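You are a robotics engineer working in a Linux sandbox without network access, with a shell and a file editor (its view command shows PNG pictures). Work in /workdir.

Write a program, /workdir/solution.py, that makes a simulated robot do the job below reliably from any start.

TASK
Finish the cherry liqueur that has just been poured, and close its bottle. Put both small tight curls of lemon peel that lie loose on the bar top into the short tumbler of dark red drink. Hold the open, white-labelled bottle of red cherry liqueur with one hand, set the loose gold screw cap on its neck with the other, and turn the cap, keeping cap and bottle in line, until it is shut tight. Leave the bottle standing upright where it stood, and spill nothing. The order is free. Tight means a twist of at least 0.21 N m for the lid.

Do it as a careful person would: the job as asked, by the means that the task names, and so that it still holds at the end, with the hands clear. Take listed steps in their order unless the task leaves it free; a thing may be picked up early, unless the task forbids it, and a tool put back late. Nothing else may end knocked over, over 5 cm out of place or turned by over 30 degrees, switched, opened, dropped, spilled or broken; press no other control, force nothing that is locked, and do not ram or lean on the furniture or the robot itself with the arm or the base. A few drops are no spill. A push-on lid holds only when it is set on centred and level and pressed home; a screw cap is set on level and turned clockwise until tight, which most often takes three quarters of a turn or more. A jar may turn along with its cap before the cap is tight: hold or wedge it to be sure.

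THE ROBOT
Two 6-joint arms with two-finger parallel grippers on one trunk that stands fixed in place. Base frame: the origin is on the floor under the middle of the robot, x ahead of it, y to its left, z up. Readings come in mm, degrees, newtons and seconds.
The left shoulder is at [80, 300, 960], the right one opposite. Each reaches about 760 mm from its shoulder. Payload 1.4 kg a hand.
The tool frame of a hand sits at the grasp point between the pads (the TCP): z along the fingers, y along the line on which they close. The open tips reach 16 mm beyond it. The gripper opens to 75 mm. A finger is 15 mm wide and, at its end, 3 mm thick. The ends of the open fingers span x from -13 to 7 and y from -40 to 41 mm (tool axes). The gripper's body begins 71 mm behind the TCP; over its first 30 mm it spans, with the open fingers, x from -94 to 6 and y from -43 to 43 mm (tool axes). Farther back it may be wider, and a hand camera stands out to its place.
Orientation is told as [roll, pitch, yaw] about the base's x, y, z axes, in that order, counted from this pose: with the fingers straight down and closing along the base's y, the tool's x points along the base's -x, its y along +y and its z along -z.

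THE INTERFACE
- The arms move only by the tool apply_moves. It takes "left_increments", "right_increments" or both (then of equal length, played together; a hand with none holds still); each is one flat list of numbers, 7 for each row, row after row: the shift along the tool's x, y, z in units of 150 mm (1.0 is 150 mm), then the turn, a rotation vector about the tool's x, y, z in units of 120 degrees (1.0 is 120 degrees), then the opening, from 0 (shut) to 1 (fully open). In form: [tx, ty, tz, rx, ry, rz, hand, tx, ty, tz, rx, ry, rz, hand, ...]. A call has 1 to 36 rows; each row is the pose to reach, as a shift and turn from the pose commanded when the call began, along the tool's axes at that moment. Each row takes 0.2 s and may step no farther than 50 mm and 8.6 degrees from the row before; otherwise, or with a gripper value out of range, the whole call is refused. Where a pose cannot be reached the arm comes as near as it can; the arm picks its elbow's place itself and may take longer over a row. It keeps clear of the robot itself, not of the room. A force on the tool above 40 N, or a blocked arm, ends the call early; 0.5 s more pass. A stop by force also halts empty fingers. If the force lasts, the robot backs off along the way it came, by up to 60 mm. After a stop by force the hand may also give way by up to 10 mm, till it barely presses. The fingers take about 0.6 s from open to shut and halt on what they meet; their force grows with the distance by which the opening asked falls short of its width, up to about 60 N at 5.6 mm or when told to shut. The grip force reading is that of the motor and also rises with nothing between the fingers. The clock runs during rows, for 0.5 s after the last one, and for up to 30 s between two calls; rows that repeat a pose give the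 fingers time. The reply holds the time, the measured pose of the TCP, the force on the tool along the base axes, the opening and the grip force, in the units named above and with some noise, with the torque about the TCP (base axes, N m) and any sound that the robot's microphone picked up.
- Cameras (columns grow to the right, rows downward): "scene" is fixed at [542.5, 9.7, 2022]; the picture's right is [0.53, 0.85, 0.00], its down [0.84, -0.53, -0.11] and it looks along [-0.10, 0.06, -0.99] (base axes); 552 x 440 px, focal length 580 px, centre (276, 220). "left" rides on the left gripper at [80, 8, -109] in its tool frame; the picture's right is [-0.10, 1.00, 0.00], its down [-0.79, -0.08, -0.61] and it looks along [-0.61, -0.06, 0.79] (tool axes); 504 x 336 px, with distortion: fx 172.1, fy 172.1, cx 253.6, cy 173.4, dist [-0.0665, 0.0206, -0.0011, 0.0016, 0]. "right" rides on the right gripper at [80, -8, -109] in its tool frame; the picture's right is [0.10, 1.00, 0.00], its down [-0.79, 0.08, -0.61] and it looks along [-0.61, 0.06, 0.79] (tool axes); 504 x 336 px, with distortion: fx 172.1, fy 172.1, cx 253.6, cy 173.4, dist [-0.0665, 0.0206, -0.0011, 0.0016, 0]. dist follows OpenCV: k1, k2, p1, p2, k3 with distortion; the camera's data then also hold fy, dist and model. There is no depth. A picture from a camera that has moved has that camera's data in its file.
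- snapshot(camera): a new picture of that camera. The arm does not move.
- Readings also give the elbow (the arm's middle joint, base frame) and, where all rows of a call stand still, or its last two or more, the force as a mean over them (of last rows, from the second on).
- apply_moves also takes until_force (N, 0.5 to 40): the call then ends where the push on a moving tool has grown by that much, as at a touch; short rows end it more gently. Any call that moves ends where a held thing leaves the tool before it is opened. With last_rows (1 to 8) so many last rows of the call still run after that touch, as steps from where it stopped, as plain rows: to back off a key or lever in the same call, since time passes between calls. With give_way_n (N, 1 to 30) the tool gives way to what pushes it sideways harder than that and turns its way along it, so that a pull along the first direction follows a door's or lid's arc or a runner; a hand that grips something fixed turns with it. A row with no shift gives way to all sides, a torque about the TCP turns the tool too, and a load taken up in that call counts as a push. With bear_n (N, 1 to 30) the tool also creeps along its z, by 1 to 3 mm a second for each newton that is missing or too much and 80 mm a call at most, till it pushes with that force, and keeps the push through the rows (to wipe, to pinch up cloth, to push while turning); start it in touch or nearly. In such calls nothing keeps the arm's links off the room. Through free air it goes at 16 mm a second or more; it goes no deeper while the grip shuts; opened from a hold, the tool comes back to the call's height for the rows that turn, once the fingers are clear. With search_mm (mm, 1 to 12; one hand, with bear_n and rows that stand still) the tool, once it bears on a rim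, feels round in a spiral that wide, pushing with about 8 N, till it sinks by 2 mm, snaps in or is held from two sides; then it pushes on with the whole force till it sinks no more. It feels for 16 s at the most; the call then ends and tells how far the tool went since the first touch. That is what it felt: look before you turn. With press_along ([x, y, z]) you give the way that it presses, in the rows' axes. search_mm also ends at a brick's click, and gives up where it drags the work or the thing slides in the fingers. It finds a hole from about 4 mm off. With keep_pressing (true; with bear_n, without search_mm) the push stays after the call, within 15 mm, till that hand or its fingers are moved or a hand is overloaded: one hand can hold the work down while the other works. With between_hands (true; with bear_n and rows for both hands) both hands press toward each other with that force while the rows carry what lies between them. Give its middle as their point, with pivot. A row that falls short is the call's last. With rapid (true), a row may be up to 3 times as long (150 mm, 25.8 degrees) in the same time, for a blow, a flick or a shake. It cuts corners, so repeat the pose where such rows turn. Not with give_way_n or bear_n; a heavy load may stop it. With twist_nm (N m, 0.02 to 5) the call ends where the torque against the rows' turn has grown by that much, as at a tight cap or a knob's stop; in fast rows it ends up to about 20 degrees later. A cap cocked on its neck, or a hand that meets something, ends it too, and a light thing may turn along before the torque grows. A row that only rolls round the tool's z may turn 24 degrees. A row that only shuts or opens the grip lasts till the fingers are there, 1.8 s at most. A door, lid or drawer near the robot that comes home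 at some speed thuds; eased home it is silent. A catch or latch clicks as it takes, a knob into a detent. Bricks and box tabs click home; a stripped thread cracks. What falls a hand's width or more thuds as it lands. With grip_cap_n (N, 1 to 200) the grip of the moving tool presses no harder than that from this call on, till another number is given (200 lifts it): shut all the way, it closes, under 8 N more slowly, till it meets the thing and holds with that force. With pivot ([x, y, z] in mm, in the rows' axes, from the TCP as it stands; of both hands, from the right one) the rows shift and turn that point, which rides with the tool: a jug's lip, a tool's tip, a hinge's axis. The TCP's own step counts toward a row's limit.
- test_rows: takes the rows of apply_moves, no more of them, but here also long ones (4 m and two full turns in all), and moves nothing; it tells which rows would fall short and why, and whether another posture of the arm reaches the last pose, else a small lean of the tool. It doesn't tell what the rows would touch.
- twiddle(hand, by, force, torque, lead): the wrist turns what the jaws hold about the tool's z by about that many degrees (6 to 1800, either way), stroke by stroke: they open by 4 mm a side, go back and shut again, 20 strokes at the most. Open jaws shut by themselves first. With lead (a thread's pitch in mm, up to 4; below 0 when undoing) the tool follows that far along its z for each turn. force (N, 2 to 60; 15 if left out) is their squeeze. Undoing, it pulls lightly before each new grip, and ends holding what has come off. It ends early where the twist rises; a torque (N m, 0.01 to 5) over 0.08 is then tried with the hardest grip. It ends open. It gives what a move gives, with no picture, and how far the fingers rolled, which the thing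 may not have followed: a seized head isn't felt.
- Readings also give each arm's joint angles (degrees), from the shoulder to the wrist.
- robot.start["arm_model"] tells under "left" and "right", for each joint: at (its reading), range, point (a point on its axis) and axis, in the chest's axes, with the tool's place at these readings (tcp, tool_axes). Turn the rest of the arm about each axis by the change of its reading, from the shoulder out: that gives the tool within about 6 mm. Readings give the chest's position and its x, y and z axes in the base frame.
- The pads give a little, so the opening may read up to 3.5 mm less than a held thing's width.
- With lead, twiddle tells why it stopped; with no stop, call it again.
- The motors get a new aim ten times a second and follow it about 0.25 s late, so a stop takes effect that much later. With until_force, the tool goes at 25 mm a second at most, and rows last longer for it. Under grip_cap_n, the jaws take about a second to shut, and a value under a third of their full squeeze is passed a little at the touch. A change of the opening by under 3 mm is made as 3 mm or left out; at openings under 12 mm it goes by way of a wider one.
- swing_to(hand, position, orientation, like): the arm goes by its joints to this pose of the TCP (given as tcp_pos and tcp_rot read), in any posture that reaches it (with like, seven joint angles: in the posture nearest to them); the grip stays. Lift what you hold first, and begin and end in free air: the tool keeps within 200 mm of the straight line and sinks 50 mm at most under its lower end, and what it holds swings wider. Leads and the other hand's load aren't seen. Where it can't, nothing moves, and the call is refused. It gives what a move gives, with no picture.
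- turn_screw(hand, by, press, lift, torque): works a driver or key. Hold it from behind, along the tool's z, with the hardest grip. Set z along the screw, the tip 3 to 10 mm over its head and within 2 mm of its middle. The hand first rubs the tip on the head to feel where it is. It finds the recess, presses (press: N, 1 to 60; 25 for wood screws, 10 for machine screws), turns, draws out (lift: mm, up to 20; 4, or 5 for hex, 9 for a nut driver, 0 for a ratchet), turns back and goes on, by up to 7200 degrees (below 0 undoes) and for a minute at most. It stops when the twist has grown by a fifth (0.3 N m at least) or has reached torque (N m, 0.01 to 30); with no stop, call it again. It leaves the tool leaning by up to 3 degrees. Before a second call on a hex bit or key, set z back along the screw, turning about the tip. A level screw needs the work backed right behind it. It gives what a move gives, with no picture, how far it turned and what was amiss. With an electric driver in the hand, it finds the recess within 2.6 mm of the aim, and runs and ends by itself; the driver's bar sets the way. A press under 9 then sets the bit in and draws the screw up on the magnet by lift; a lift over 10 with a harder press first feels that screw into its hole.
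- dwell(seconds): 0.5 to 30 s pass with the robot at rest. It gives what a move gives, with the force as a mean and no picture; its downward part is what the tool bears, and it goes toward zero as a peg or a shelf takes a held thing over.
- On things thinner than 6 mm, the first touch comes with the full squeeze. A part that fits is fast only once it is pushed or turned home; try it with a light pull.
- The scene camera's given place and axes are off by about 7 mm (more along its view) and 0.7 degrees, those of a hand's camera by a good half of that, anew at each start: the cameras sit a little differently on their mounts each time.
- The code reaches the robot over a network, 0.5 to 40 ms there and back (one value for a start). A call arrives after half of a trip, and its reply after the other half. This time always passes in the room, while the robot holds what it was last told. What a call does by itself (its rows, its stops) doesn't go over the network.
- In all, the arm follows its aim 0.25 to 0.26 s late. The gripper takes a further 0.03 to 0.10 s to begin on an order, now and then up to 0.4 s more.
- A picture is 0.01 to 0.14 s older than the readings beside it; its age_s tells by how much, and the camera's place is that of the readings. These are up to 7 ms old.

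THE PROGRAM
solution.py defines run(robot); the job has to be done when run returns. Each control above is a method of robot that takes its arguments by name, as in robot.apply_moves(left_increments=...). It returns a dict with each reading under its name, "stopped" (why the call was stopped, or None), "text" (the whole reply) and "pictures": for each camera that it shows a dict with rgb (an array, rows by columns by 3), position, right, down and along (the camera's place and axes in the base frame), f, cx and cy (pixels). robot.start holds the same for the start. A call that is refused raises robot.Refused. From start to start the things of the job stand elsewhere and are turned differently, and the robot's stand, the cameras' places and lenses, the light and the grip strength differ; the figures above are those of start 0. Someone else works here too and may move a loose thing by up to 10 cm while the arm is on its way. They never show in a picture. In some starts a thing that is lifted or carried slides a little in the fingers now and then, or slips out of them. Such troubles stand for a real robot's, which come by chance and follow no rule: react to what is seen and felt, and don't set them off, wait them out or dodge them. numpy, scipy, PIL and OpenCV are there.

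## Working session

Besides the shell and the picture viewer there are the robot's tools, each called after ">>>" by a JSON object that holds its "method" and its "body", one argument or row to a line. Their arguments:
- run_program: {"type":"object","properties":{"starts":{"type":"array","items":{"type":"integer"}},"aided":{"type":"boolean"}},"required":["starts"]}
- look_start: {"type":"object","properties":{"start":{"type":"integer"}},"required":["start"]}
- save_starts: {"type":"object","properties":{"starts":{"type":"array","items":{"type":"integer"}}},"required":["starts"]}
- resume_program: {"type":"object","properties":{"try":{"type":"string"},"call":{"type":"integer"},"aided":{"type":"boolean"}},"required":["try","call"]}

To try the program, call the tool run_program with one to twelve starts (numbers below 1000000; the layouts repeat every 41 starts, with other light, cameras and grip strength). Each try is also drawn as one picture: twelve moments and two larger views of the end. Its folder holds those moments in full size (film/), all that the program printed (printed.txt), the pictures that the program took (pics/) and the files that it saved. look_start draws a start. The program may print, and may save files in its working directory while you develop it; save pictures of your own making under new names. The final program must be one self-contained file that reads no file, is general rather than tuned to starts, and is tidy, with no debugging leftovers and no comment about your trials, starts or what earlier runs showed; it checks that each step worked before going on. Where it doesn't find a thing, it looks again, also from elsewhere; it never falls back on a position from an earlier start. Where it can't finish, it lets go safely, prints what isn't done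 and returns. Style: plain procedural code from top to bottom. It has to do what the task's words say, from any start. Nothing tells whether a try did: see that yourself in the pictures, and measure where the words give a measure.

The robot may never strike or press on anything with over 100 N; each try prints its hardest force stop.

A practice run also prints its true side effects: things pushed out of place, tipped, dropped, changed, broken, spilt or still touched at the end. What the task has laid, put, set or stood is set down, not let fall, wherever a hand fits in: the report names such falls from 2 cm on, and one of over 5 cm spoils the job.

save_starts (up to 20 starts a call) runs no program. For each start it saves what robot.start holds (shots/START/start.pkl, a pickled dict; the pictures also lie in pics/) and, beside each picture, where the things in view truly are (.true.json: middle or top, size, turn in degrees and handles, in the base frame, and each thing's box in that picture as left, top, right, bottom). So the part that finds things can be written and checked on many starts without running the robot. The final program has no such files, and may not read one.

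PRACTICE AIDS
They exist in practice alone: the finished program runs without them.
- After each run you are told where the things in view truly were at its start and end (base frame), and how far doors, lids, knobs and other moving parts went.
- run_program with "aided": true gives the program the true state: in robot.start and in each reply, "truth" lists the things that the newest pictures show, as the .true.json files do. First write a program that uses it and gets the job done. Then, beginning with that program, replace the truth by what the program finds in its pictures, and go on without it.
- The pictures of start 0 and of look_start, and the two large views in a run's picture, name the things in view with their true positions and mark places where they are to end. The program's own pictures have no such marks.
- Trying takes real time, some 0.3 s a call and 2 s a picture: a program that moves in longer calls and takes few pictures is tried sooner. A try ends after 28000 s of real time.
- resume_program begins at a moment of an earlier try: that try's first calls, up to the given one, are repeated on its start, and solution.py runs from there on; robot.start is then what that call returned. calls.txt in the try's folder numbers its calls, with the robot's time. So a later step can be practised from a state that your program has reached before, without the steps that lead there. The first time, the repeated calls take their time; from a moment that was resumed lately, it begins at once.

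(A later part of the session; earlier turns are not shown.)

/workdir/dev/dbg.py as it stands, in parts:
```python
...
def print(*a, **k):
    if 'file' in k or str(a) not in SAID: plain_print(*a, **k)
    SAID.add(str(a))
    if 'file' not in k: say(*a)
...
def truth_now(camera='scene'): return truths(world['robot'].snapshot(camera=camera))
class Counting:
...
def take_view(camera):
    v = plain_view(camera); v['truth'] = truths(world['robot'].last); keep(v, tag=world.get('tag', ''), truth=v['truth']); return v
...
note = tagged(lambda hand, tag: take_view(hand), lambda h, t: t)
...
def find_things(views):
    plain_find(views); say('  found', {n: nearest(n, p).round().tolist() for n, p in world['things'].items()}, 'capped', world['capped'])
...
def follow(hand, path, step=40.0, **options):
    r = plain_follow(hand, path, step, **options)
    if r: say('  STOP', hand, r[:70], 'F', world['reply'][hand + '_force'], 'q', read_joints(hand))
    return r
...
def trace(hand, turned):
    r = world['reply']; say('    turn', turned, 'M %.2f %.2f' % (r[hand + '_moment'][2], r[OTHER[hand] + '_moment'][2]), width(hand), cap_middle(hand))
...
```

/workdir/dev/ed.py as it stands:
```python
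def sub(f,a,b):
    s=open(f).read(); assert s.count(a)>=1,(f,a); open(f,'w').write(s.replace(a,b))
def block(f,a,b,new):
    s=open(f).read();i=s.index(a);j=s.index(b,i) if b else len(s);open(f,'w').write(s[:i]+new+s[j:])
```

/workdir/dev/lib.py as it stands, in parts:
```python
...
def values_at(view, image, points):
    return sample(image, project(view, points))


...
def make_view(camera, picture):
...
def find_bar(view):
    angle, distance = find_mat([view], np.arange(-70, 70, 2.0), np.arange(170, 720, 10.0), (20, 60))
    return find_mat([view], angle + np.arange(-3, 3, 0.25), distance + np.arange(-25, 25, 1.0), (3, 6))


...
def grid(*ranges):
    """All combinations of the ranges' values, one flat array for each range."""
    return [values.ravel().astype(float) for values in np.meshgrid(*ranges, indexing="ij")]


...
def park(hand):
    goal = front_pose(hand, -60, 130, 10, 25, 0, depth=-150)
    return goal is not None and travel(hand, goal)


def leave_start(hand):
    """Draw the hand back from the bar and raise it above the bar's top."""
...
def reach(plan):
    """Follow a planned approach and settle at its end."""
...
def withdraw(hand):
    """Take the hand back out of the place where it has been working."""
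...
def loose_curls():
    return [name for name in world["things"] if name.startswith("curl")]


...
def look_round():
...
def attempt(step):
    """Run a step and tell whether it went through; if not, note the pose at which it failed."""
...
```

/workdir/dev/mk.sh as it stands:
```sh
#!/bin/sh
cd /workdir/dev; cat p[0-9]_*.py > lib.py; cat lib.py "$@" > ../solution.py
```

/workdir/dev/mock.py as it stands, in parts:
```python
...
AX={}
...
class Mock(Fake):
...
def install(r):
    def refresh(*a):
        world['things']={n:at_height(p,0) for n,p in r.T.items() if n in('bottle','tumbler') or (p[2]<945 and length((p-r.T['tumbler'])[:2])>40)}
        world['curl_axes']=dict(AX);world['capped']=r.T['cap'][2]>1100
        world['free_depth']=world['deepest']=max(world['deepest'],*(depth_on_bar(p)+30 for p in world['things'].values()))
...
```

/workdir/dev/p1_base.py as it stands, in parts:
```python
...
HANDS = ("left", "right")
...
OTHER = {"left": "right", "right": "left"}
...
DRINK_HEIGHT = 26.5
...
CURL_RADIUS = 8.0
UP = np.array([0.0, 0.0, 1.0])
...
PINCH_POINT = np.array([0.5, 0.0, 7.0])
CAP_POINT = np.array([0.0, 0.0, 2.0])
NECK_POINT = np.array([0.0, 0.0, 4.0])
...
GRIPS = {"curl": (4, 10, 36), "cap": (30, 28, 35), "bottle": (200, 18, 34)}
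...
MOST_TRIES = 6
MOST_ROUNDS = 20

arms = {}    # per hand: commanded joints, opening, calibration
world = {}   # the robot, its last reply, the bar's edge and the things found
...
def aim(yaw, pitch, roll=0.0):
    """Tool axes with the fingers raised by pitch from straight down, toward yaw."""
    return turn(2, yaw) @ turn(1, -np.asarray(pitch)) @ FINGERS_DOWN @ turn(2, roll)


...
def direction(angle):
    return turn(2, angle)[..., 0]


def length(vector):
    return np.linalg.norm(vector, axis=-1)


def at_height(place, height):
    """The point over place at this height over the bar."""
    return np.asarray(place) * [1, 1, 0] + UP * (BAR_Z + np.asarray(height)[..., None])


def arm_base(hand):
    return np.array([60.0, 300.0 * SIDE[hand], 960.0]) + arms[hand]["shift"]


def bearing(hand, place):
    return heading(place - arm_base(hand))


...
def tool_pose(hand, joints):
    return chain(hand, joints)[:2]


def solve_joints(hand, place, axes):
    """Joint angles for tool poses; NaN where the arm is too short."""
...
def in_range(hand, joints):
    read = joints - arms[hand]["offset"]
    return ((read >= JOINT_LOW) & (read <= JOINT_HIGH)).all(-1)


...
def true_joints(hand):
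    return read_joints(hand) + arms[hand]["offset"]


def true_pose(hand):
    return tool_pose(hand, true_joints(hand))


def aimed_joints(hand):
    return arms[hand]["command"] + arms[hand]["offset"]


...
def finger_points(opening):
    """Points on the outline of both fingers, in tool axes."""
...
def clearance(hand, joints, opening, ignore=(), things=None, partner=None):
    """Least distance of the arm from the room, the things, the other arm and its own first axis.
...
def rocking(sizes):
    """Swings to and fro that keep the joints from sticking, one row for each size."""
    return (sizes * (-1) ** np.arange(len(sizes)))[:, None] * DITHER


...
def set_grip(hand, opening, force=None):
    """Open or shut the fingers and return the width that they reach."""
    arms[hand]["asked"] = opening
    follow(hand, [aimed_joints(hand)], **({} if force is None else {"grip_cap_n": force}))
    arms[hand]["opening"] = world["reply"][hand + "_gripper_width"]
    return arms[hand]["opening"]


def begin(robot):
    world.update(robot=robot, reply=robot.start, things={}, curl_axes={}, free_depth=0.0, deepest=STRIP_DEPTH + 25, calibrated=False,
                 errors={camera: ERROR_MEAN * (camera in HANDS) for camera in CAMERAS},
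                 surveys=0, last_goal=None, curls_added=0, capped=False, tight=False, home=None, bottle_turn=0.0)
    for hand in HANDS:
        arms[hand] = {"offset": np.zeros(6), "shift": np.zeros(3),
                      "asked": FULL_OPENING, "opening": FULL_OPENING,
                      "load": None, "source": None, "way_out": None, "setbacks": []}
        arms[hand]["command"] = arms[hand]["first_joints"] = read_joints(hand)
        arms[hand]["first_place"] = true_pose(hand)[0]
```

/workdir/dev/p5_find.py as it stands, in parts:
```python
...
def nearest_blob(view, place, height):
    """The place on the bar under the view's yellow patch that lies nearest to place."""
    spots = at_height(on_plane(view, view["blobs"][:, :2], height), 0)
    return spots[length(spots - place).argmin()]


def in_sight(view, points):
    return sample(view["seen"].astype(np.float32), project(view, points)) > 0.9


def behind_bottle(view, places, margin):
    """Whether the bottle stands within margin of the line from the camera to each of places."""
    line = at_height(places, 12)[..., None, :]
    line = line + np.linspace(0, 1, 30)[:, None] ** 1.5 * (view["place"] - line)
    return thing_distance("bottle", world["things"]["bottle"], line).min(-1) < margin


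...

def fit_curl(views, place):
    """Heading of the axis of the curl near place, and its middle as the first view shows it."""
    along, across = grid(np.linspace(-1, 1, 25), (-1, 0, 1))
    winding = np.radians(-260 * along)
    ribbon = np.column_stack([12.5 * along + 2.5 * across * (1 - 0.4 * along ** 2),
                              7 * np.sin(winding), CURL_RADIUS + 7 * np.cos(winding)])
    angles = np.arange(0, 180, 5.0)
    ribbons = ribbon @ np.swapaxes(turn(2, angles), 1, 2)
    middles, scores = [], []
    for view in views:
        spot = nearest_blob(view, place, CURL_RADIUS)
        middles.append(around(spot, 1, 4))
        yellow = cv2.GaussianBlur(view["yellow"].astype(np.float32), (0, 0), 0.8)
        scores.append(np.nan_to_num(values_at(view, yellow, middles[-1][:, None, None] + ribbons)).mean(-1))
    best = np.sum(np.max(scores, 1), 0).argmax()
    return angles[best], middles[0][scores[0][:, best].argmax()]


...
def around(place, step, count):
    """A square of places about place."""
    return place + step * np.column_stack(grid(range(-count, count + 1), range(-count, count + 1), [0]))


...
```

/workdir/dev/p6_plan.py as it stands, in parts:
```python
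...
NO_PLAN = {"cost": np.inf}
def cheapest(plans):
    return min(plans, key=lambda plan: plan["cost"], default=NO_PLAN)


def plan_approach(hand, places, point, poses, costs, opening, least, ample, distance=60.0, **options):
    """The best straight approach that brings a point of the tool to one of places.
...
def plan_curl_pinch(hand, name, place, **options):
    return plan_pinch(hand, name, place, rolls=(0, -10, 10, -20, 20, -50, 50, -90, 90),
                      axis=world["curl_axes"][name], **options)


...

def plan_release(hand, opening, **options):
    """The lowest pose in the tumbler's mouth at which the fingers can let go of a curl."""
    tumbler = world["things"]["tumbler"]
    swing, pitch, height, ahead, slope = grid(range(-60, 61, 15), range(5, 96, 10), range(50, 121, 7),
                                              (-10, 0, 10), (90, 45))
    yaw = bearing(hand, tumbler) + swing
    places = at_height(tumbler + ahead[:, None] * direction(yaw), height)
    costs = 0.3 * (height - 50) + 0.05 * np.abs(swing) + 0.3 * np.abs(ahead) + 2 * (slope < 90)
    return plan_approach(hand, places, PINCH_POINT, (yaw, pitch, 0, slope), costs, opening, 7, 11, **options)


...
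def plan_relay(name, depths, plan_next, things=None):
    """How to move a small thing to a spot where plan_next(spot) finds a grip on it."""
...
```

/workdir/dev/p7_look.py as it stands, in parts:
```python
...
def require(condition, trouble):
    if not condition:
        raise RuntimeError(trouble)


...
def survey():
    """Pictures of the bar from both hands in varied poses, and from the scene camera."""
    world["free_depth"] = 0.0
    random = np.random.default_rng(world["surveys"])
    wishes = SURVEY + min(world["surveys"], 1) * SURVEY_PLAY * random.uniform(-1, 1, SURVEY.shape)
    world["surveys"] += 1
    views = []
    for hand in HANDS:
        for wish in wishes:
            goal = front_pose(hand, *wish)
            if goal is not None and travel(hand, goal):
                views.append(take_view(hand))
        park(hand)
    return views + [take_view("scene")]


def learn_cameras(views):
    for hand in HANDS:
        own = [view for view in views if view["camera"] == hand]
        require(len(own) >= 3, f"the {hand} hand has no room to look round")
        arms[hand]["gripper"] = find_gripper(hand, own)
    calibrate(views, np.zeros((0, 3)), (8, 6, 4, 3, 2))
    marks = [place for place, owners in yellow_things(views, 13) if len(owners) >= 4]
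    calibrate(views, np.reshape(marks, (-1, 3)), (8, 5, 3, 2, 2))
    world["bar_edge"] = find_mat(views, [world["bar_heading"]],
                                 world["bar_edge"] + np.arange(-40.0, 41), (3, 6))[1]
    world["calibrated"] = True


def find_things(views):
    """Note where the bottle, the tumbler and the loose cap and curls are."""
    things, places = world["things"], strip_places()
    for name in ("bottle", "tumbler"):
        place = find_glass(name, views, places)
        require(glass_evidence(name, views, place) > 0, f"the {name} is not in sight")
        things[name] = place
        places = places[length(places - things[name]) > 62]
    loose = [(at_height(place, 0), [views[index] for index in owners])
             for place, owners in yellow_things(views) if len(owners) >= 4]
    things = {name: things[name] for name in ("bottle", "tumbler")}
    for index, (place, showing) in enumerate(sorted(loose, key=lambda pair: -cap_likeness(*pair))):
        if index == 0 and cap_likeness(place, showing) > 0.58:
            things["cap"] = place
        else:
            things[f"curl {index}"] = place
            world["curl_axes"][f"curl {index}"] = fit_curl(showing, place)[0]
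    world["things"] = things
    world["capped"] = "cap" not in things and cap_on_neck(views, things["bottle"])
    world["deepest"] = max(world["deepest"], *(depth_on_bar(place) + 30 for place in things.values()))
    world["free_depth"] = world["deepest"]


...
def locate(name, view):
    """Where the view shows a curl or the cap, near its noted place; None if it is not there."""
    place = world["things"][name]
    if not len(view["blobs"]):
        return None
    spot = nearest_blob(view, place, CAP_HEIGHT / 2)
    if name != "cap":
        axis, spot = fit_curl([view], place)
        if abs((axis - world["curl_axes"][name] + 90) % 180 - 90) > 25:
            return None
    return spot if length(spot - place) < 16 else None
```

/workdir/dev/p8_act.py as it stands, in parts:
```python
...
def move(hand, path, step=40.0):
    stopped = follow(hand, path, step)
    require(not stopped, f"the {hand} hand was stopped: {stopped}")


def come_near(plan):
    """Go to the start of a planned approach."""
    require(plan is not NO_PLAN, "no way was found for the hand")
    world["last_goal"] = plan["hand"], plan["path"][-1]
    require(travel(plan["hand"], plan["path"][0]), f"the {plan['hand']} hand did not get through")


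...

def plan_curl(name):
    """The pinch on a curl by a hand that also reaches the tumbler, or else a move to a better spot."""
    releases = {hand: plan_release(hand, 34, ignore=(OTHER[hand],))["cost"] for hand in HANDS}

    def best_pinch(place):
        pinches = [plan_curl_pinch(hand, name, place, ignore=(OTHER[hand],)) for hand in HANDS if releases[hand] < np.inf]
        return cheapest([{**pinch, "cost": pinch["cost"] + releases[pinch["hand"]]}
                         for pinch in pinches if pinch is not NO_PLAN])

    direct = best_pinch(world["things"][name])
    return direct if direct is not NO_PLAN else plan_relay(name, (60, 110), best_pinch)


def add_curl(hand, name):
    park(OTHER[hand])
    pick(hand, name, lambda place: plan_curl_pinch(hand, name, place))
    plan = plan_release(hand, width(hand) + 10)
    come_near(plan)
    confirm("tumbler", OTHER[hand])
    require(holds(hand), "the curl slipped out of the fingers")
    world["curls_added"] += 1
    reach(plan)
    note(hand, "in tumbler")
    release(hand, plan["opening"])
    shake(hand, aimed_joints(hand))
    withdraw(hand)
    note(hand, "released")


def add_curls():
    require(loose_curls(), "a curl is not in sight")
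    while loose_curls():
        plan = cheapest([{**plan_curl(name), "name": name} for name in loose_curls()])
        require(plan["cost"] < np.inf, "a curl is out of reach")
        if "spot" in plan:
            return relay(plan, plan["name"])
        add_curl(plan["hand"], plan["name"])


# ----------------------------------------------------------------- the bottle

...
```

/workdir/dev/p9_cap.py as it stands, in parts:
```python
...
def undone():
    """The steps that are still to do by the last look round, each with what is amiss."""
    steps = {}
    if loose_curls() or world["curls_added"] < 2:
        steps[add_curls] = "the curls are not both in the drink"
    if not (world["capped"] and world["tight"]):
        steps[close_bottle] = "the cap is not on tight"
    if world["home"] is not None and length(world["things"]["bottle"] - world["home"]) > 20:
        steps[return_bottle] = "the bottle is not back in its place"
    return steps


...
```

```bash
cd /workdir/dev; python - <<'E'
from ed import *
sub('p5_find.py','def fit_curl(','''def peel_afloat(views, tumbler):
    """Whether several views show yellow on the drink."""
    points = around(at_height(tumbler, DRINK_HEIGHT + 2), 3, 7)
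    shares = [values_at(view, view["yellow"].astype(np.float32), points).mean() for view in views
              if in_sight(view, points).all() and not behind_bottle(view, tumbler, 35)]
    return np.sum(np.greater(shares, 0.05)) >= 2


def fit_curl(''')
sub('p7_look.py','''    world["capped"] =''','''    world["afloat"] = peel_afloat(views, things["tumbler"])
    world["capped"] =''')
sub('p9_cap.py','world["curls_added"] < 2:','world["curls_added"] < 2 or not world["afloat"]:')
sub('p1_base.py','curls_added=0,','curls_added=0, afloat=False,')
sub('mock.py',"world['curl_axes']=dict(AX);","world['afloat']=True;world['curl_axes']=dict(AX);")
E
sh mk.sh dbg.py; cat > t49.py <<'E'
from mock import *
r=Mock(19);install(r);begin(r);world['bar_heading'],world['bar_edge']=r.head,r.edge;lib.find_things([])
print(world['things'],AX,world['free_depth'])
p=world['things']['curl 1'];h='right';b=bearing(h,p);world['free_depth']=400
for roll in (0,20,-20,35,-35,50,-50,70,-70,90,-90,108,-108):
    out=[]
    for swing in (-45,-30,-15,0,15,30,45):
        d,pitch=grid(np.arange(640,830,4),np.arange(40,90,1))
        A=aim(b+swing,pitch,roll);F=finger_points(0)
        low=(F@np.swapaxes(A,1,2))[...,2].min(-1)
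        tip=at_height(arm_base(h)+d[:,None]*direction(b),0)
        P=tip-(A@[1,0,15.])*[1,1,0]-low[:,None]*UP
        Q=solve_joints(h,P,A);ok=in_range(h,Q)
        ok[ok]=clearance(h,Q[ok],0,ignore=('bar','curl 1','left','tumbler','curl 2'))>3
        out.append(f"{d[ok].max():.0f}/{pitch[ok][d[ok].argmax()]:.0f}" if ok.any() else '-')
    print(roll,*out)
E
python t49.py
```

```text
{'curl 1': array([ 789., -206.,  920.]), 'tumbler': array([ 722., -109.,  920.]), 'curl 2': array([ 623., -186.,  920.]), 'bottle': array([615.,  36., 920.]), 'cap': array([650., 200., 920.])} {'curl 1': 117.0, 'curl 2': 25.0} 305.0
0 - 648/50 668/50 672/50 668/50 648/50 -
20 - 664/51 680/51 680/51 668/51 644/51 -
-20 - 648/52 672/52 684/52 684/52 668/52 640/52
35 656/53 684/53 696/53 692/53 676/53 648/53 -
-35 - 660/56 688/56 704/56 708/56 692/56 664/56
50 684/58 712/58 724/58 716/57 700/58 668/58 -
-50 - 680/62 712/62 732/62 736/62 724/62 696/62
70 716/64 744/64 756/65 748/64 728/65 692/65 640/64
-70 640/64 692/65 728/65 748/64 756/65 744/64 716/64
90 - 748/62 756/61 748/61 728/62 688/61 -
-90 - 688/61 728/62 748/61 756/61 748/62 -
108 - - - 724/50 700/50 664/50 -
-108 - 664/50 700/50 724/50 - - -
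```

View /workdir/shots/19/pics/000_scene.png

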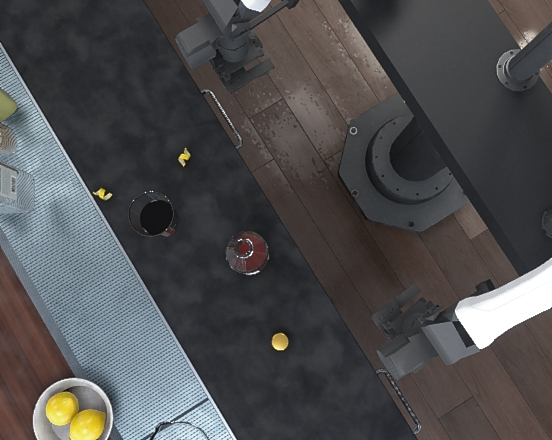

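```bash
cd /workdir/dev; python - <<'E'
from ed import *
sub('p6_plan.py','def plan_release(','''def plan_rake(hand, name):
    """How to lay the shut fingers over a curl that is too far off for a pinch, to roll it nearer."""
    place = world["things"][name]
    swing, pitch, roll, overlap = grid(range(-30, 31, 10), range(54, 67, 3), (-90, -75, 75, 90), (8, 12, 16, 20, 25))
    yaw = bearing(hand, place) + swing
    heights = 2 * CURL_RADIUS - overlap / np.tan(np.radians(pitch))
    tips = at_height(place + overlap[:, None] * direction(yaw), heights)
    return plan_approach(hand, tips, FINGERTIP, (yaw, pitch, roll, 90),
                         0.1 * np.abs(swing) - 0.1 * np.abs(roll) - overlap, 0, 3, 10,
                         distance=45.0, ignore=("bar", name, OTHER[hand]))


def plan_release(''')
sub('p1_base.py','CAP_POINT =','FINGERTIP = np.array([0.0, 0.0, 16.0])\nCAP_POINT =')
E
cat > e19.py <<'E'
def run(robot):
    begin(Counting(robot))
    world["bar_heading"], world["bar_edge"] = find_bar(make_view("scene", robot.start["pictures"]["scene"]))
    for hand in HANDS: leave_start(hand)
    look_round()
    name = max(loose_curls(), key=lambda n: world['things'][n][0]); hand = 'right'
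    def now():
        T = truth_now(hand).get('curl', []) + truth_now().get('curl', [])
        return min(T, key=lambda t: length(t[:3] - world['things'][name]))
    for n in range(4):
        place = world['things'][name]
        plan = plan_rake(hand, name)
        if plan is NO_PLAN: print('no plan'); break
        P, A = tool_pose(hand, plan['path'][-1]); tip = P + A @ FINGERTIP; overlap = length((tip - place)[:2])
        print({k: v for k, v in plan.items() if k != 'path'}, 'overlap', overlap, plan['path'][-1])
        set_grip(hand, 0, 4); reach(plan); note(hand, 'rake')
        print(' down', now(), true_pose(hand)[0] - P, world['reply'][hand + '_force'])
        trim = aimed_joints(hand) - plan['path'][-1]
        back = -direction(plan['yaw']); stroke = 2 * overlap - 4
        line = solve_joints(hand, P - 4 * UP + np.linspace(0, stroke, 16)[:, None] * back, A)
        follow(hand, line + trim + rocking(np.full(16, 0.3))); note(hand, 'rake')
        print(' raked', now(), true_pose(hand)[0] - P, world['reply'][hand + '_force'])
        arms[hand]['way_out'] = tool_pose(hand, line[-1])[0] + 45 * UP; withdraw(hand)
        t = now(); print(' up', t, length((t[:3] - arm_base(hand))[:2])); world['things'][name] = at_height(t[:3], 0)
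E
sh mk.sh dbg.py e19.py
```

```text
(no output)
```

>>> {"method": "run_program", "body": {
  "starts": [19,60],
  "aided": true
}}

```text
start 19: the program ran to its end; ended at 136 s after 99 calls; force stops 0; side effects: none; picture: runs/038_start19/film.png
truly, at the start (base frame, mm): lemon twist middle [789.0, -206.0, 928.0], turned 117.0 degrees; tumbler middle [722.0, -109.0, 966.0], turned -163.0 degrees; lemon twist middle [623.0, -186.0, 928.0], turned 25.0 degrees; liqueur bottle middle [615.0, 36.0, 1046.0], turned 105.0 degrees; lid middle [650.0, 200.0, 931.0], turned 90.0 degrees; middle bar drawer middle [703.0, -250.0, 771.0], slid to 0.0 (shut 0.0, open 320.0); left bar drawer middle [703.0, 440.0, 771.0], slid to 0.0 (shut 0.0, open 320.0)
truly, at the end (base frame, mm): lemon twist middle [758.0, -189.0, 928.0], turned 108.0 degrees; tumbler middle [722.0, -109.0, 966.0], turned -163.0 degrees; lemon twist middle [623.0, -186.0, 928.0], turned 25.0 degrees; liqueur bottle middle [615.0, 36.0, 1046.0], turned 105.0 degrees; middle bar drawer middle [703.0, -250.0, 771.0], slid to 0.0 (shut 0.0, open 320.0); gin bottle middle [930.0, -295.0, 1072.0], turned 60.0 degrees; honey syrup bottle middle [902.0, -392.0, 1014.0], turned 77.0 degrees; lemon juice bottle stopper middle [871.0, -420.0, 1029.0], turned to -157.3 degrees (shut 0.0, open 180.0); lemon juice bottle middle [870.0, -456.0, 1014.0], turned 100.0 degrees; gin bottle cap middle [930.0, -295.0, 1218.0], turned 60.0 degrees; lid middle [650.0, 200.0, 931.0], turned 90.0 degrees; cocktail glass middle [1094.0, -144.0, 979.0], turned 90.0 degrees; lemon middle [1038.0, 95.0, 951.0]; lemon dish middle [1030.0, 120.0, 939.0], turned 90.0 degrees; lemon middle [1015.0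, 144.0, 953.0]; left bar drawer middle [703.0, 440.0, 771.0], slid to 0.0 (shut 0.0, open 320.0)
truly, parts that move: middle bar drawer slides from 0 (shut) to 320 (open) mm: 0 at the start, 0 to 0 on the way, 0 at the end; left bar drawer slides from 0 (shut) to 320 (open) mm: 0 at the start, 0 to 0 on the way, 0 at the end; empty swing-top bottle lever turns from 0 (shut) to 135 (open) degrees: -0 at the start, -0 to -0 on the way, -0 at the end; lemon juice bottle lever turns from 0 (shut) to 135 (open) degrees: 24.3 at the start, 24.3 to 24.3 on the way, 24.3 at the end; lemon juice bottle stopper turns from 0 (shut) to 180 (open) degrees: -157.3 at the start, -157.3 to -157.3 on the way, -157.3 at the end; lemon juice bottle bail turns from 0 (shut) to 170 (open) degrees: 168.1 at the start, 168.1 to 168.1 on the way, 168.1 at the end; honey syrup bottle stopper turns from 0 (shut) to 180 (open) degrees: -63.8 at the start, -63.8 to -63.8 on the way, -63.8 at the end; honey syrup bottle lever turns from 0 (shut) to 135 (open) degrees: 25 at the start, 25 to 25 on the way, 25 at the end
{'cost': np.float64(-9.139680306439146), 'hand': 'right', 'opening': 0, 'yaw': np.float64(37.213559721625785), 'pitch': np.float64(66.0), 'roll': np.float64(-90.0)} overlap 12.000000000000028 [   3.4   69.4   37.5   11.2   59.4 -105.3]
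 down [ 788. -205.  928.  118.  166.] [-0.1  0.5  2. ] [2.1, 0.3, 1.6]
 raked [ 782. -208.  928.  119.  115.] [-12.5  -8.6   4.2] [8.1, 2.2, -0.5]
 up [ 785. -206.  928.  119.  144.] 736.0745058642528
{'cost': np.float64(-11.229967820858462), 'hand': 'right', 'opening': 0, 'yaw': np.float64(37.326167724618415), 'pitch': np.float64(66.0), 'roll': np.float64(-90.0)} overlap 16.000000000000124 [   3.7   69.8   37.2   11.1   59.6 -105.1]
 down [ 782. -199.  928.  116.  179.] [ 2. -0.  3.] [2.0, 0.0, 0.4]
 raked [ 771. -204.  928.  118.   94.] [-18.6 -13.5   5.5] [11.0, 1.5, 0.5]
 up [ 775. -201.  928.  118.  138.] 726.8204691541722
{'cost': np.float64(-18.66974922582978), 'hand': 'right', 'opening': 0, 'yaw': np.float64(7.817632637751615), 'pitch': np.float64(66.0), 'roll': np.float64(90.0)} overlap 15.999999999999979 [ 3.5 65.8 46.2  2.  86.  88.2]
 down [ 775. -195.  928.  118.  176.] [0.2 0.5 2.7] [-6.1, 0.6, 0.3]
 raked [ 763. -198.  928.  114.  101.] [-23.2  -6.3   4.4] [4.0, 0.6, 1.2]
 up [ 769. -193.  928.  112.  162.] 722.0173188306513
{'cost': np.float64(-20.862666809191506), 'hand': 'right', 'opening': 0, 'yaw': np.float64(8.511353978592005), 'pitch': np.float64(63.0), 'roll': np.float64(90.0)} overlap 15.9999999999999 [ 4.1 65.6 44.   7.4 86.1 88. ]
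 down [ 768. -189.  928.  112.  177.] [ 0.3 -0.1  2.8] [-0.6, 0.7, 0.1]
 raked [ 754. -192.  928.  109.  113.] [-21.7  -5.5   5.6] [12.2, 0.4, 0.1]
 up [ 759. -189.  928.  108.  155.] 712.740205103788

start 60: the program ran to its end; ended at 139 s after 99 calls; force stops 0; side effects: none; picture: runs/038_start60/film.png
truly, at the start (base frame, mm): lemon twist middle [789.0, -206.0, 928.0], turned 117.0 degrees; tumbler middle [722.0, -109.0, 966.0], turned -163.0 degrees; lemon twist middle [623.0, -186.0, 928.0], turned 25.0 degrees; liqueur bottle middle [615.0, 36.0, 1046.0], turned 105.0 degrees; lid middle [650.0, 200.0, 931.0], turned 90.0 degrees; middle bar drawer middle [703.0, -250.0, 771.0], slid to 0.0 (shut 0.0, open 320.0); left bar drawer middle [703.0, 440.0, 771.0], slid to 0.0 (shut 0.0, open 320.0)
truly, at the end (base frame, mm): lemon twist middle [767.0, -190.0, 928.0], turned 107.0 degrees; tumbler middle [722.0, -109.0, 966.0], turned -163.0 degrees; lemon twist middle [623.0, -186.0, 928.0], turned 25.0 degrees; liqueur bottle middle [615.0, 36.0, 1046.0], turned 105.0 degrees; middle bar drawer middle [703.0, -250.0, 771.0], slid to 0.0 (shut 0.0, open 320.0); gin bottle middle [930.0, -295.0, 1072.0], turned 60.0 degrees; honey syrup bottle middle [902.0, -392.0, 1014.0], turned 77.0 degrees; lemon juice bottle stopper middle [871.0, -420.0, 1029.0], turned to -157.3 degrees (shut 0.0, open 180.0); lemon juice bottle middle [870.0, -456.0, 1014.0], turned 100.0 degrees; gin bottle cap middle [930.0, -295.0, 1218.0], turned 60.0 degrees; lid middle [650.0, 200.0, 931.0], turned 90.0 degrees; cocktail glass middle [1094.0, -144.0, 979.0], turned 90.0 degrees; lemon middle [1038.0, 95.0, 951.0]; lemon dish middle [1030.0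, 120.0, 939.0], turned 90.0 degrees; left bar drawer middle [703.0, 440.0, 771.0], slid to 0.0 (shut 0.0, open 320.0); lemon middle [1015.0, 144.0, 953.0]
truly, parts that move: middle bar drawer slides from 0 (shut) to 320 (open) mm: 0 at the start, 0 to 0 on the way, 0 at the end; left bar drawer slides from 0 (shut) to 320 (open) mm: 0 at the start, 0 to 0 on the way, 0 at the end; empty swing-top bottle lever turns from 0 (shut) to 135 (open) degrees: -0 at the start, -0 to -0 on the way, -0 at the end; empty swing-top bottle stopper turns from 0 (shut) to 180 (open) degrees: 0 at the start, 0 to 0 on the way, 0 at the end; empty swing-top bottle bail turns from 0 (shut) to 170 (open) degrees: -0 at the start, -0 to -0 on the way, -0 at the end; lemon juice bottle stopper turns from 0 (shut) to 180 (open) degrees: -157.3 at the start, -157.3 to -157.3 on the way, -157.3 at the end; lemon juice bottle lever turns from 0 (shut) to 135 (open) degrees: 24.3 at the start, 24.3 to 24.3 on the way, 24.3 at the end; lemon juice bottle bail turns from 0 (shut) to 170 (open) degrees: 168.1 at the start, 168.1 to 168.1 on the way, 168.1 at the end
{'cost': np.float64(-7.1893206162909), 'hand': 'right', 'opening': 0, 'yaw': np.float64(37.316997063354464), 'pitch': np.float64(66.0), 'roll': np.float64(-90.0)} overlap 7.999999999999824 [   3.3   69.2   38.    11.1   59.2 -105.4]
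 down [ 787. -203.  928.  117.  168.] [0.4 0.  1.7] [7.0, 0.8, 0.7]
 raked [ 783. -205.  928.  117.  137.] [-6.9 -5.8  2.4] [10.6, 1.1, -0.3]
 up [ 788. -202.  928.  117.  180.] 739.6482830182025
{'cost': np.float64(-8.764181484972493), 'hand': 'right', 'opening': 0, 'yaw': np.float64(37.711157320167416), 'pitch': np.float64(66.0), 'roll': np.float64(-90.0)} overlap 12.000000000000089 [   3.9   70.    36.8   11.4   59.4 -105.3]
 down [ 782. -199.  928.  114.  179.] [0.8 0.3 1.6] [-6.4, 0.2, -0.5]
 raked [ 775. -203.  928.  116.  123.] [-13.1  -8.7   3.7] [10.3, 1.3, 1.1]
 up [ 779. -201.  928.  116.  151.] 730.8671552096196
{'cost': np.float64(-16.42731389449235), 'hand': 'right', 'opening': 0, 'yaw': np.float64(7.8835127798065745), 'pitch': np.float64(66.0), 'roll': np.float64(90.0)} overlap 11.999999999999963 [ 3.5 65.8 46.2  2.1 86.  88.2]
 down [ 779. -197.  928.  116.  179.] [ 1.2 -0.2  2.6] [-4.8, -0.8, 0.4]
 raked [ 770. -198.  928.  112.  122.] [-15.6  -4.4   4. ] [7.9, -0.2, 0.5]
 up [ 772. -195.  928.  111.  146.] 724.7891467465097
{'cost': np.float64(-19.36674460913948), 'hand': 'right', 'opening': 0, 'yaw': np.float64(8.429247032456251), 'pitch': np.float64(66.0), 'roll': np.float64(90.0)} overlap 16.00000000000012 [ 4.  65.1 48.   1.  86.  88.2]
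 down [ 773. -191.  928.  110.  178.] [ 1.9 -0.9  3. ] [-3.8, 0.8, 0.5]
 raked [ 759. -194.  928.  107.   85.] [-23.1  -6.4   6.5] [12.4, 0.8, -1.0]
 up [ 769. -190.  928.  107.  165.] 722.5745655835603
```

```bash
cd /workdir/dev; python - <<'E'
from ed import *
block('p6_plan.py','def plan_rake(','def plan_release(','''def plan_rake(hand, name):
    """How to lay the shut fingers over a curl that is too far off for a pinch, their tip well beyond it."""
    place = world["things"][name]
    swing, pitch, roll, height = grid(range(-30, 31, 10), range(54, 67, 3), (-90, -75, 75, 90), range(2, 14))
    yaw, beyond = bearing(hand, place) + swing, (2 * CURL_RADIUS + 1 - height) * np.tan(np.radians(pitch))
    return plan_approach(hand, at_height(place + beyond[:, None] * direction(yaw), height), FINGERTIP,
                         (yaw, pitch, roll, 90), 0.1 * (np.abs(swing) - np.abs(roll)) - beyond, 0, 3, 6,
                         distance=45.0, ignore=("bar", name, OTHER[hand]))


''')
block('p8_act.py','def plan_curl(name)','def add_curl(','''def plan_curl(name):
    """The pinch on a curl by a hand that also reaches the tumbler, or else a move to a better spot."""
    releases = {hand: plan_release(hand, 34, ignore=(OTHER[hand],))["cost"] for hand in HANDS}

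    def best_pinch(place):
        pinches = [plan_curl_pinch(hand, name, place, ignore=(OTHER[hand],)) for hand in HANDS if releases[hand] < np.inf]
        return cheapest([{**pinch, "cost": pinch["cost"] + releases[pinch["hand"]]}
                         for pinch in pinches if pinch is not NO_PLAN])

    direct = best_pinch(world["things"][name])
    return direct if direct is not NO_PLAN else plan_relay(name, (60, 110), best_pinch)


def rake(name):
    """Roll a curl nearer under the shut fingers, stroke by stroke, till it can be pinched well."""
    plan = cheapest([plan_rake(hand, name) for hand in HANDS])
    require(plan is not NO_PLAN, "a curl is out of reach")
    hand = plan["hand"]
    park(OTHER[hand])
    set_grip(hand, 0, GRIPS["curl"][0])
    for _ in range(MOST_STROKES):
        come_near(plan_rake(hand, name))
        world["tag"] = "rake"
        place = nearest_blob(take_view(hand), world["things"][name], CURL_RADIUS)
        require(length(place - world["things"][name]) < 45, "the curl is no longer where it was")
        world["things"][name] = place
        if plan_curl_pinch(hand, name, place)["cost"] < 20:
            break
        plan = plan_rake(hand, name)
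        reach(plan)
        start, axes = tool_pose(hand, plan["path"][-1])
        rolled = (start + axes @ FINGERTIP - place) @ direction(plan["yaw"]) - 3
        end = start - rolled * (direction(plan["yaw"]) + axes[:, 2])
        line = solve_joints(hand, np.linspace(start, end, 20) - 3 * UP, axes)
        arms[hand]["way_out"] = end + 45 * UP
        move(hand, line + aimed_joints(hand) - plan["path"][-1] + rocking(np.full(20, 0.3)))
        withdraw(hand)
        world["things"][name] = place - rolled * direction(plan["yaw"])
        trace(hand, rolled)


''')
sub('p8_act.py','''        require(plan["cost"] < np.inf, "a curl is out of reach")
''','''        if plan["cost"] == np.inf:
            return rake(plan["name"])
''')
sub('p5_find.py','''    """The place on the bar under the view's yellow patch that lies nearest to place."""
''','''    """The place on the bar under the view's yellow patch that lies nearest to place."""
    require(len(view["blobs"]), "nothing yellow is in sight")
''')
sub('p7_look.py','''    if not len(view["blobs"]):
        return None
''','')
sub('p1_base.py','MOST_ROUNDS = 20','MOST_ROUNDS = 20\nMOST_STROKES = 10')
E
cat > e19.py <<'E'
def run(robot):
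    begin(Counting(robot))
    world["bar_heading"], world["bar_edge"] = find_bar(make_view("scene", robot.start["pictures"]["scene"]))
    for hand in HANDS: leave_start(hand)
    look_round()
    name = max(loose_curls(), key=lambda n: world['things'][n][0])
    pb = nearest_blob
    def nb(v, p, h):
        s = pb(v, p, h); t = min(v['truth'].get('curl', [np.zeros(5)]), key=lambda t: length(t[:3] - s))
        print('true', t, 'd %.0f' % length((t[:3] - arm_base('right'))[:2]), 'err', (s - t[:3])[:2]); return s
    globals()['nearest_blob'] = nb
    globals()['trace'] = lambda h, r: print('   rolled %.0f' % r, true_joints(h).round())
    attempt(lambda: rake(name))
E
sh mk.sh dbg.py e19.py
```

```text
(no output)
```

>>> {"method": "run_program", "body": {
  "starts": [19,60,101],
  "aided": true
}}

```text
start 19: the program ran to its end; ended at 223 s after 102 calls; force stops 0; side effects: none; picture: runs/039_start19/film.png
truly, at the start (base frame, mm): lemon twist middle [789.0, -206.0, 928.0], turned 117.0 degrees; tumbler middle [722.0, -109.0, 966.0], turned -163.0 degrees; lemon twist middle [623.0, -186.0, 928.0], turned 25.0 degrees; liqueur bottle middle [615.0, 36.0, 1046.0], turned 105.0 degrees; lid middle [650.0, 200.0, 931.0], turned 90.0 degrees; middle bar drawer middle [703.0, -250.0, 771.0], slid to 0.0 (shut 0.0, open 320.0); left bar drawer middle [703.0, 440.0, 771.0], slid to 0.0 (shut 0.0, open 320.0)
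truly, at the end (base frame, mm): lemon twist middle [679.0, -198.0, 928.0], turned -164.0 degrees; tumbler middle [722.0, -109.0, 966.0], turned -163.0 degrees; lemon twist middle [623.0, -186.0, 928.0], turned 25.0 degrees; liqueur bottle middle [615.0, 36.0, 1046.0], turned 105.0 degrees; middle bar drawer middle [703.0, -250.0, 771.0], slid to 0.0 (shut 0.0, open 320.0); gin bottle middle [930.0, -295.0, 1072.0], turned 60.0 degrees; honey syrup bottle middle [902.0, -392.0, 1014.0], turned 77.0 degrees; lemon juice bottle stopper middle [871.0, -420.0, 1029.0], turned to -157.3 degrees (shut 0.0, open 180.0); lemon juice bottle middle [870.0, -456.0, 1014.0], turned 100.0 degrees; lid middle [650.0, 200.0, 931.0], turned 90.0 degrees; gin bottle cap middle [930.0, -295.0, 1218.0], turned 60.0 degrees; cocktail glass middle [1094.0, -144.0, 979.0], turned 90.0 degrees; lemon middle [1038.0, 95.0, 951.0]; left bar drawer middle [703.0, 440.0, 771.0], slid to 0.0 (shut 0.0, open 320.0); lemon dish middle [1030.0, 120.0, 939.0], turned 90.0 degrees; lemon middle [1015.0, 144.0, 953.0]
truly, parts that move: middle bar drawer slides from 0 (shut) to 320 (open) mm: 0 at the start, 0 to 0 on the way, 0 at the end; left bar drawer slides from 0 (shut) to 320 (open) mm: 0 at the start, 0 to 0 on the way, 0 at the end; empty swing-top bottle lever turns from 0 (shut) to 135 (open) degrees: -0 at the start, -0 to -0 on the way, -0 at the end; lemon juice bottle lever turns from 0 (shut) to 135 (open) degrees: 24.3 at the start, 24.3 to 24.3 on the way, 24.3 at the end; lemon juice bottle stopper turns from 0 (shut) to 180 (open) degrees: -157.3 at the start, -157.3 to -157.3 on the way, -157.3 at the end; lemon juice bottle bail turns from 0 (shut) to 170 (open) degrees: 168.1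 at the start, 168.1 to 168.1 on the way, 168.1 at the end; honey syrup bottle stopper turns from 0 (shut) to 180 (open) degrees: -63.8 at the start, -63.8 to -63.8 on the way, -63.8 at the end; honey syrup bottle lever turns from 0 (shut) to 135 (open) degrees: 25 at the start, 25 to 25 on the way, 25 at the end
true [ 789. -206.  928.  117.  166.] d 740 err [-3.2 -2.4]
   rolled 13 [   2.   61.   46.   13.   58. -106.]
true [ 788. -205.  928.  117.  178.] d 739 err [-8.1  3.7]
   rolled 17 [   3.   58.   51.   11.   58. -106.]
true [ 784. -205.  928.  120.  172.] d 735 err [-7.4  3.2]
   rolled 10 [ 3. 57. 53.  5. 86. 88.]
true [ 773. -197.  928.  115.  164.] d 725 err [-7.5  3.7]
   rolled 17 [ 4. 52. 63.  1. 86. 88.]
true [ 763. -189.  928.  110.  178.] d 717 err [-6.5  3.6]
   rolled 24 [ 4. 49. 64.  5. 86. 88.]
true [ 733. -190.  928.  104.    7.] d 687 err [-5.4  2.3]
   rolled 26 [ 5. 43. 74.  3. 86. 73.]
true [ 724. -173.  928. -169.  164.] d 681 err [-6.6  0. ]
   rolled 26 [ 3. 44. 72.  5. 74. 67.]
true [ 679. -198.  928. -164.  172.] d 632 err [-6.5  1.9]

start 60: the program ran to its end; ended at 172 s after 84 calls; force stops 0; side effects: none; picture: runs/039_start60/film.png
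truly, at the start (base frame, mm): lemon twist middle [789.0, -206.0, 928.0], turned 117.0 degrees; tumbler middle [722.0, -109.0, 966.0], turned -163.0 degrees; lemon twist middle [623.0, -186.0, 928.0], turned 25.0 degrees; liqueur bottle middle [615.0, 36.0, 1046.0], turned 105.0 degrees; lid middle [650.0, 200.0, 931.0], turned 90.0 degrees; middle bar drawer middle [703.0, -250.0, 771.0], slid to 0.0 (shut 0.0, open 320.0); left bar drawer middle [703.0, 440.0, 771.0], slid to 0.0 (shut 0.0, open 320.0)
truly, at the end (base frame, mm): lemon twist middle [688.0, -204.0, 928.0], turned 115.0 degrees; tumbler middle [722.0, -109.0, 966.0], turned -163.0 degrees; lemon twist middle [623.0, -186.0, 928.0], turned 25.0 degrees; liqueur bottle middle [615.0, 36.0, 1046.0], turned 105.0 degrees; middle bar drawer middle [703.0, -250.0, 771.0], slid to 0.0 (shut 0.0, open 320.0); gin bottle middle [930.0, -295.0, 1072.0], turned 60.0 degrees; honey syrup bottle middle [902.0, -392.0, 1014.0], turned 77.0 degrees; lemon juice bottle stopper middle [871.0, -420.0, 1029.0], turned to -157.3 degrees (shut 0.0, open 180.0); lemon juice bottle middle [870.0, -456.0, 1014.0], turned 100.0 degrees; gin bottle cap middle [930.0, -295.0, 1218.0], turned 60.0 degrees; lid middle [650.0, 200.0, 931.0], turned 90.0 degrees; cocktail glass middle [1094.0, -144.0, 979.0], turned 90.0 degrees; left bar drawer middle [703.0, 440.0, 771.0], slid to 0.0 (shut 0.0, open 320.0); lemon middle [1038.0, 95.0, 951.0]
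truly, parts that move: middle bar drawer slides from 0 (shut) to 320 (open) mm: 0 at the start, 0 to 0 on the way, 0 at the end; left bar drawer slides from 0 (shut) to 320 (open) mm: 0 at the start, 0 to 0 on the way, 0 at the end; empty swing-top bottle lever turns from 0 (shut) to 135 (open) degrees: -0 at the start, -0 to -0 on the way, -0 at the end; empty swing-top bottle stopper turns from 0 (shut) to 180 (open) degrees: 0 at the start, 0 to 0 on the way, 0 at the end; empty swing-top bottle bail turns from 0 (shut) to 170 (open) degrees: -0 at the start, -0 to -0 on the way, -0 at the end; lemon juice bottle stopper turns from 0 (shut) to 180 (open) degrees: -157.3 at the start, -157.3 to -157.3 on the way, -157.3 at the end; lemon juice bottle lever turns from 0 (shut) to 135 (open) degrees: 24.3 at the start, 24.3 to 24.3 on the way, 24.3 at the end; lemon juice bottle bail turns from 0 (shut) to 170 (open) degrees: 168.1 at the start, 168.1 to 168.1 on the way, 168.1 at the end
true [ 789. -206.  928.  117.  166.] d 740 err [-3.2 -3.7]
   rolled 8 [  5.  59.  50.   8.  70. -99.]
true [ 787. -203.  928.  116.  176.] d 738 err [-3.2 -3. ]
   rolled 15 [   2.   60.   47.   13.   58. -106.]
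true [ 781. -201.  928.  117.  172.] d 733 err [-5.1  3. ]
   rolled 15 [ 4. 57. 51.  8. 86. 73.]
true [ 756. -196.  928.  112.  150.] d 709 err [-4.9  3.1]
   rolled 24 [ 4. 48. 67.  4. 86. 88.]
true [ 726. -195.  928.  107.    7.] d 679 err [-3.2  2.1]
   rolled 26 [ 4. 41. 77.  1. 86. 73.]
true [ 688. -204.  928.  115.  176.] d 640 err [-3.6  3.5]

start 101: the program ran to its end; ended at 127 s after 66 calls; force stops 0; side effects: none; picture: runs/039_start101/film.png
truly, at the start (base frame, mm): lemon twist middle [789.0, -206.0, 928.0], turned 117.0 degrees; tumbler middle [722.0, -109.0, 966.0], turned -163.0 degrees; lemon twist middle [623.0, -186.0, 928.0], turned 25.0 degrees; liqueur bottle middle [615.0, 36.0, 1046.0], turned 105.0 degrees; lid middle [650.0, 200.0, 931.0], turned 90.0 degrees; middle bar drawer middle [703.0, -250.0, 771.0], slid to 0.0 (shut 0.0, open 320.0); left bar drawer middle [703.0, 440.0, 771.0], slid to 0.0 (shut 0.0, open 320.0)
truly, at the end (base frame, mm): lemon twist middle [802.0, -182.0, 928.0], turned 92.0 degrees; tumbler middle [722.0, -109.0, 966.0], turned -162.0 degrees; lemon twist middle [623.0, -186.0, 928.0], turned 25.0 degrees; liqueur bottle middle [615.0, 36.0, 1046.0], turned 105.0 degrees; gin bottle middle [930.0, -295.0, 1072.0], turned 60.0 degrees; honey syrup bottle middle [902.0, -392.0, 1014.0], turned 77.0 degrees; middle bar drawer middle [703.0, -250.0, 771.0], slid to 0.0 (shut 0.0, open 320.0); lemon juice bottle stopper middle [871.0, -420.0, 1029.0], turned to -157.3 degrees (shut 0.0, open 180.0); honey syrup bottle lever middle [909.0, -403.0, 1072.0], turned to 25.0 degrees (shut 0.0, open 135.0); lemon juice bottle middle [870.0, -456.0, 1014.0], turned 100.0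 degrees; gin bottle cap middle [930.0, -295.0, 1218.0], turned 60.0 degrees; cocktail glass middle [1094.0, -144.0, 979.0], turned 90.0 degrees; lid middle [650.0, 200.0, 931.0], turned 90.0 degrees; lemon middle [1038.0, 95.0, 951.0]; lemon dish middle [1030.0, 120.0, 939.0], turned 90.0 degrees; coupe glass middle [1165.0, -45.0, 979.0], turned 90.0 degrees
truly, parts that move: middle bar drawer slides from 0 (shut) to 320 (open) mm: 0 at the start, 0 to 0 on the way, 0 at the end; left bar drawer slides from 0 (shut) to 320 (open) mm: 0 at the start, 0 to 0 on the way, 0 at the end; lemon juice bottle lever turns from 0 (shut) to 135 (open) degrees: 24.3 at the start, 24.3 to 24.3 on the way, 24.3 at the end; lemon juice bottle stopper turns from 0 (shut) to 180 (open) degrees: -157.3 at the start, -157.3 to -157.3 on the way, -157.3 at the end; lemon juice bottle bail turns from 0 (shut) to 170 (open) degrees: 168.1 at the start, 168.1 to 168.1 on the way, 168.1 at the end; honey syrup bottle stopper turns from 0 (shut) to 180 (open) degrees: -63.8 at the start, -63.8 to -63.8 on the way, -63.8 at the end; honey syrup bottle lever turns from 0 (shut) to 135 (open) degrees: 25 at the start, 25 to 25 on the way, 25 at the end
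true [ 789. -206.  928.  117.  166.] d 740 err [-3.9 -2.2]
   rolled 8 [  5.  58.  51.   7.  70. -99.]
true [ 785. -204.  928.  115.  166.] d 736 err [-4.3 -1.6]
   rolled 17 [   2.   58.   51.   12.   58. -106.]
true [ 778. -200.  928.  114.  176.] d 730 err [-3.6 -4.3]
   rolled 15 [ 3. 55. 58.  3. 86. 88.]
true [ 802. -182.  928.   92.  164.] d 756 err [-6.   1.5]
Trouble: no way was found for the hand
```

```bash
cd /workdir/dev; python - <<'E'
from ed import *
sub('p6_plan.py','(yaw, pitch, roll, 90), 0.1 * (np.abs(swing) - np.abs(roll)) - beyond, 0, 3, 6,\n                         distance=45.0, ','(yaw, pitch, roll, 55), 0.1 * (np.abs(swing) - np.abs(roll)) - 1.5 * beyond, 0, 3, 6,\n                         distance=50.0, ')
sub('p8_act.py','np.linspace(start, end, 20) - 3 * UP, axes)','np.linspace(start - 3 * UP, end + 2 * UP, 20), axes)')
sub('p8_act.py','''        rolled = (start + axes @ FINGERTIP - place) @ direction(plan["yaw"]) - 3''','''        rolled = (start + axes @ FINGERTIP - place) @ direction(plan["yaw"]) - 5''')
sub('p8_act.py','''        arms[hand]["way_out"] = end + 45 * UP''','''        arms[hand]["way_out"] = end + 35 * UP''')
E
sh mk.sh dbg.py e19.py
```

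```text
(no output)
```

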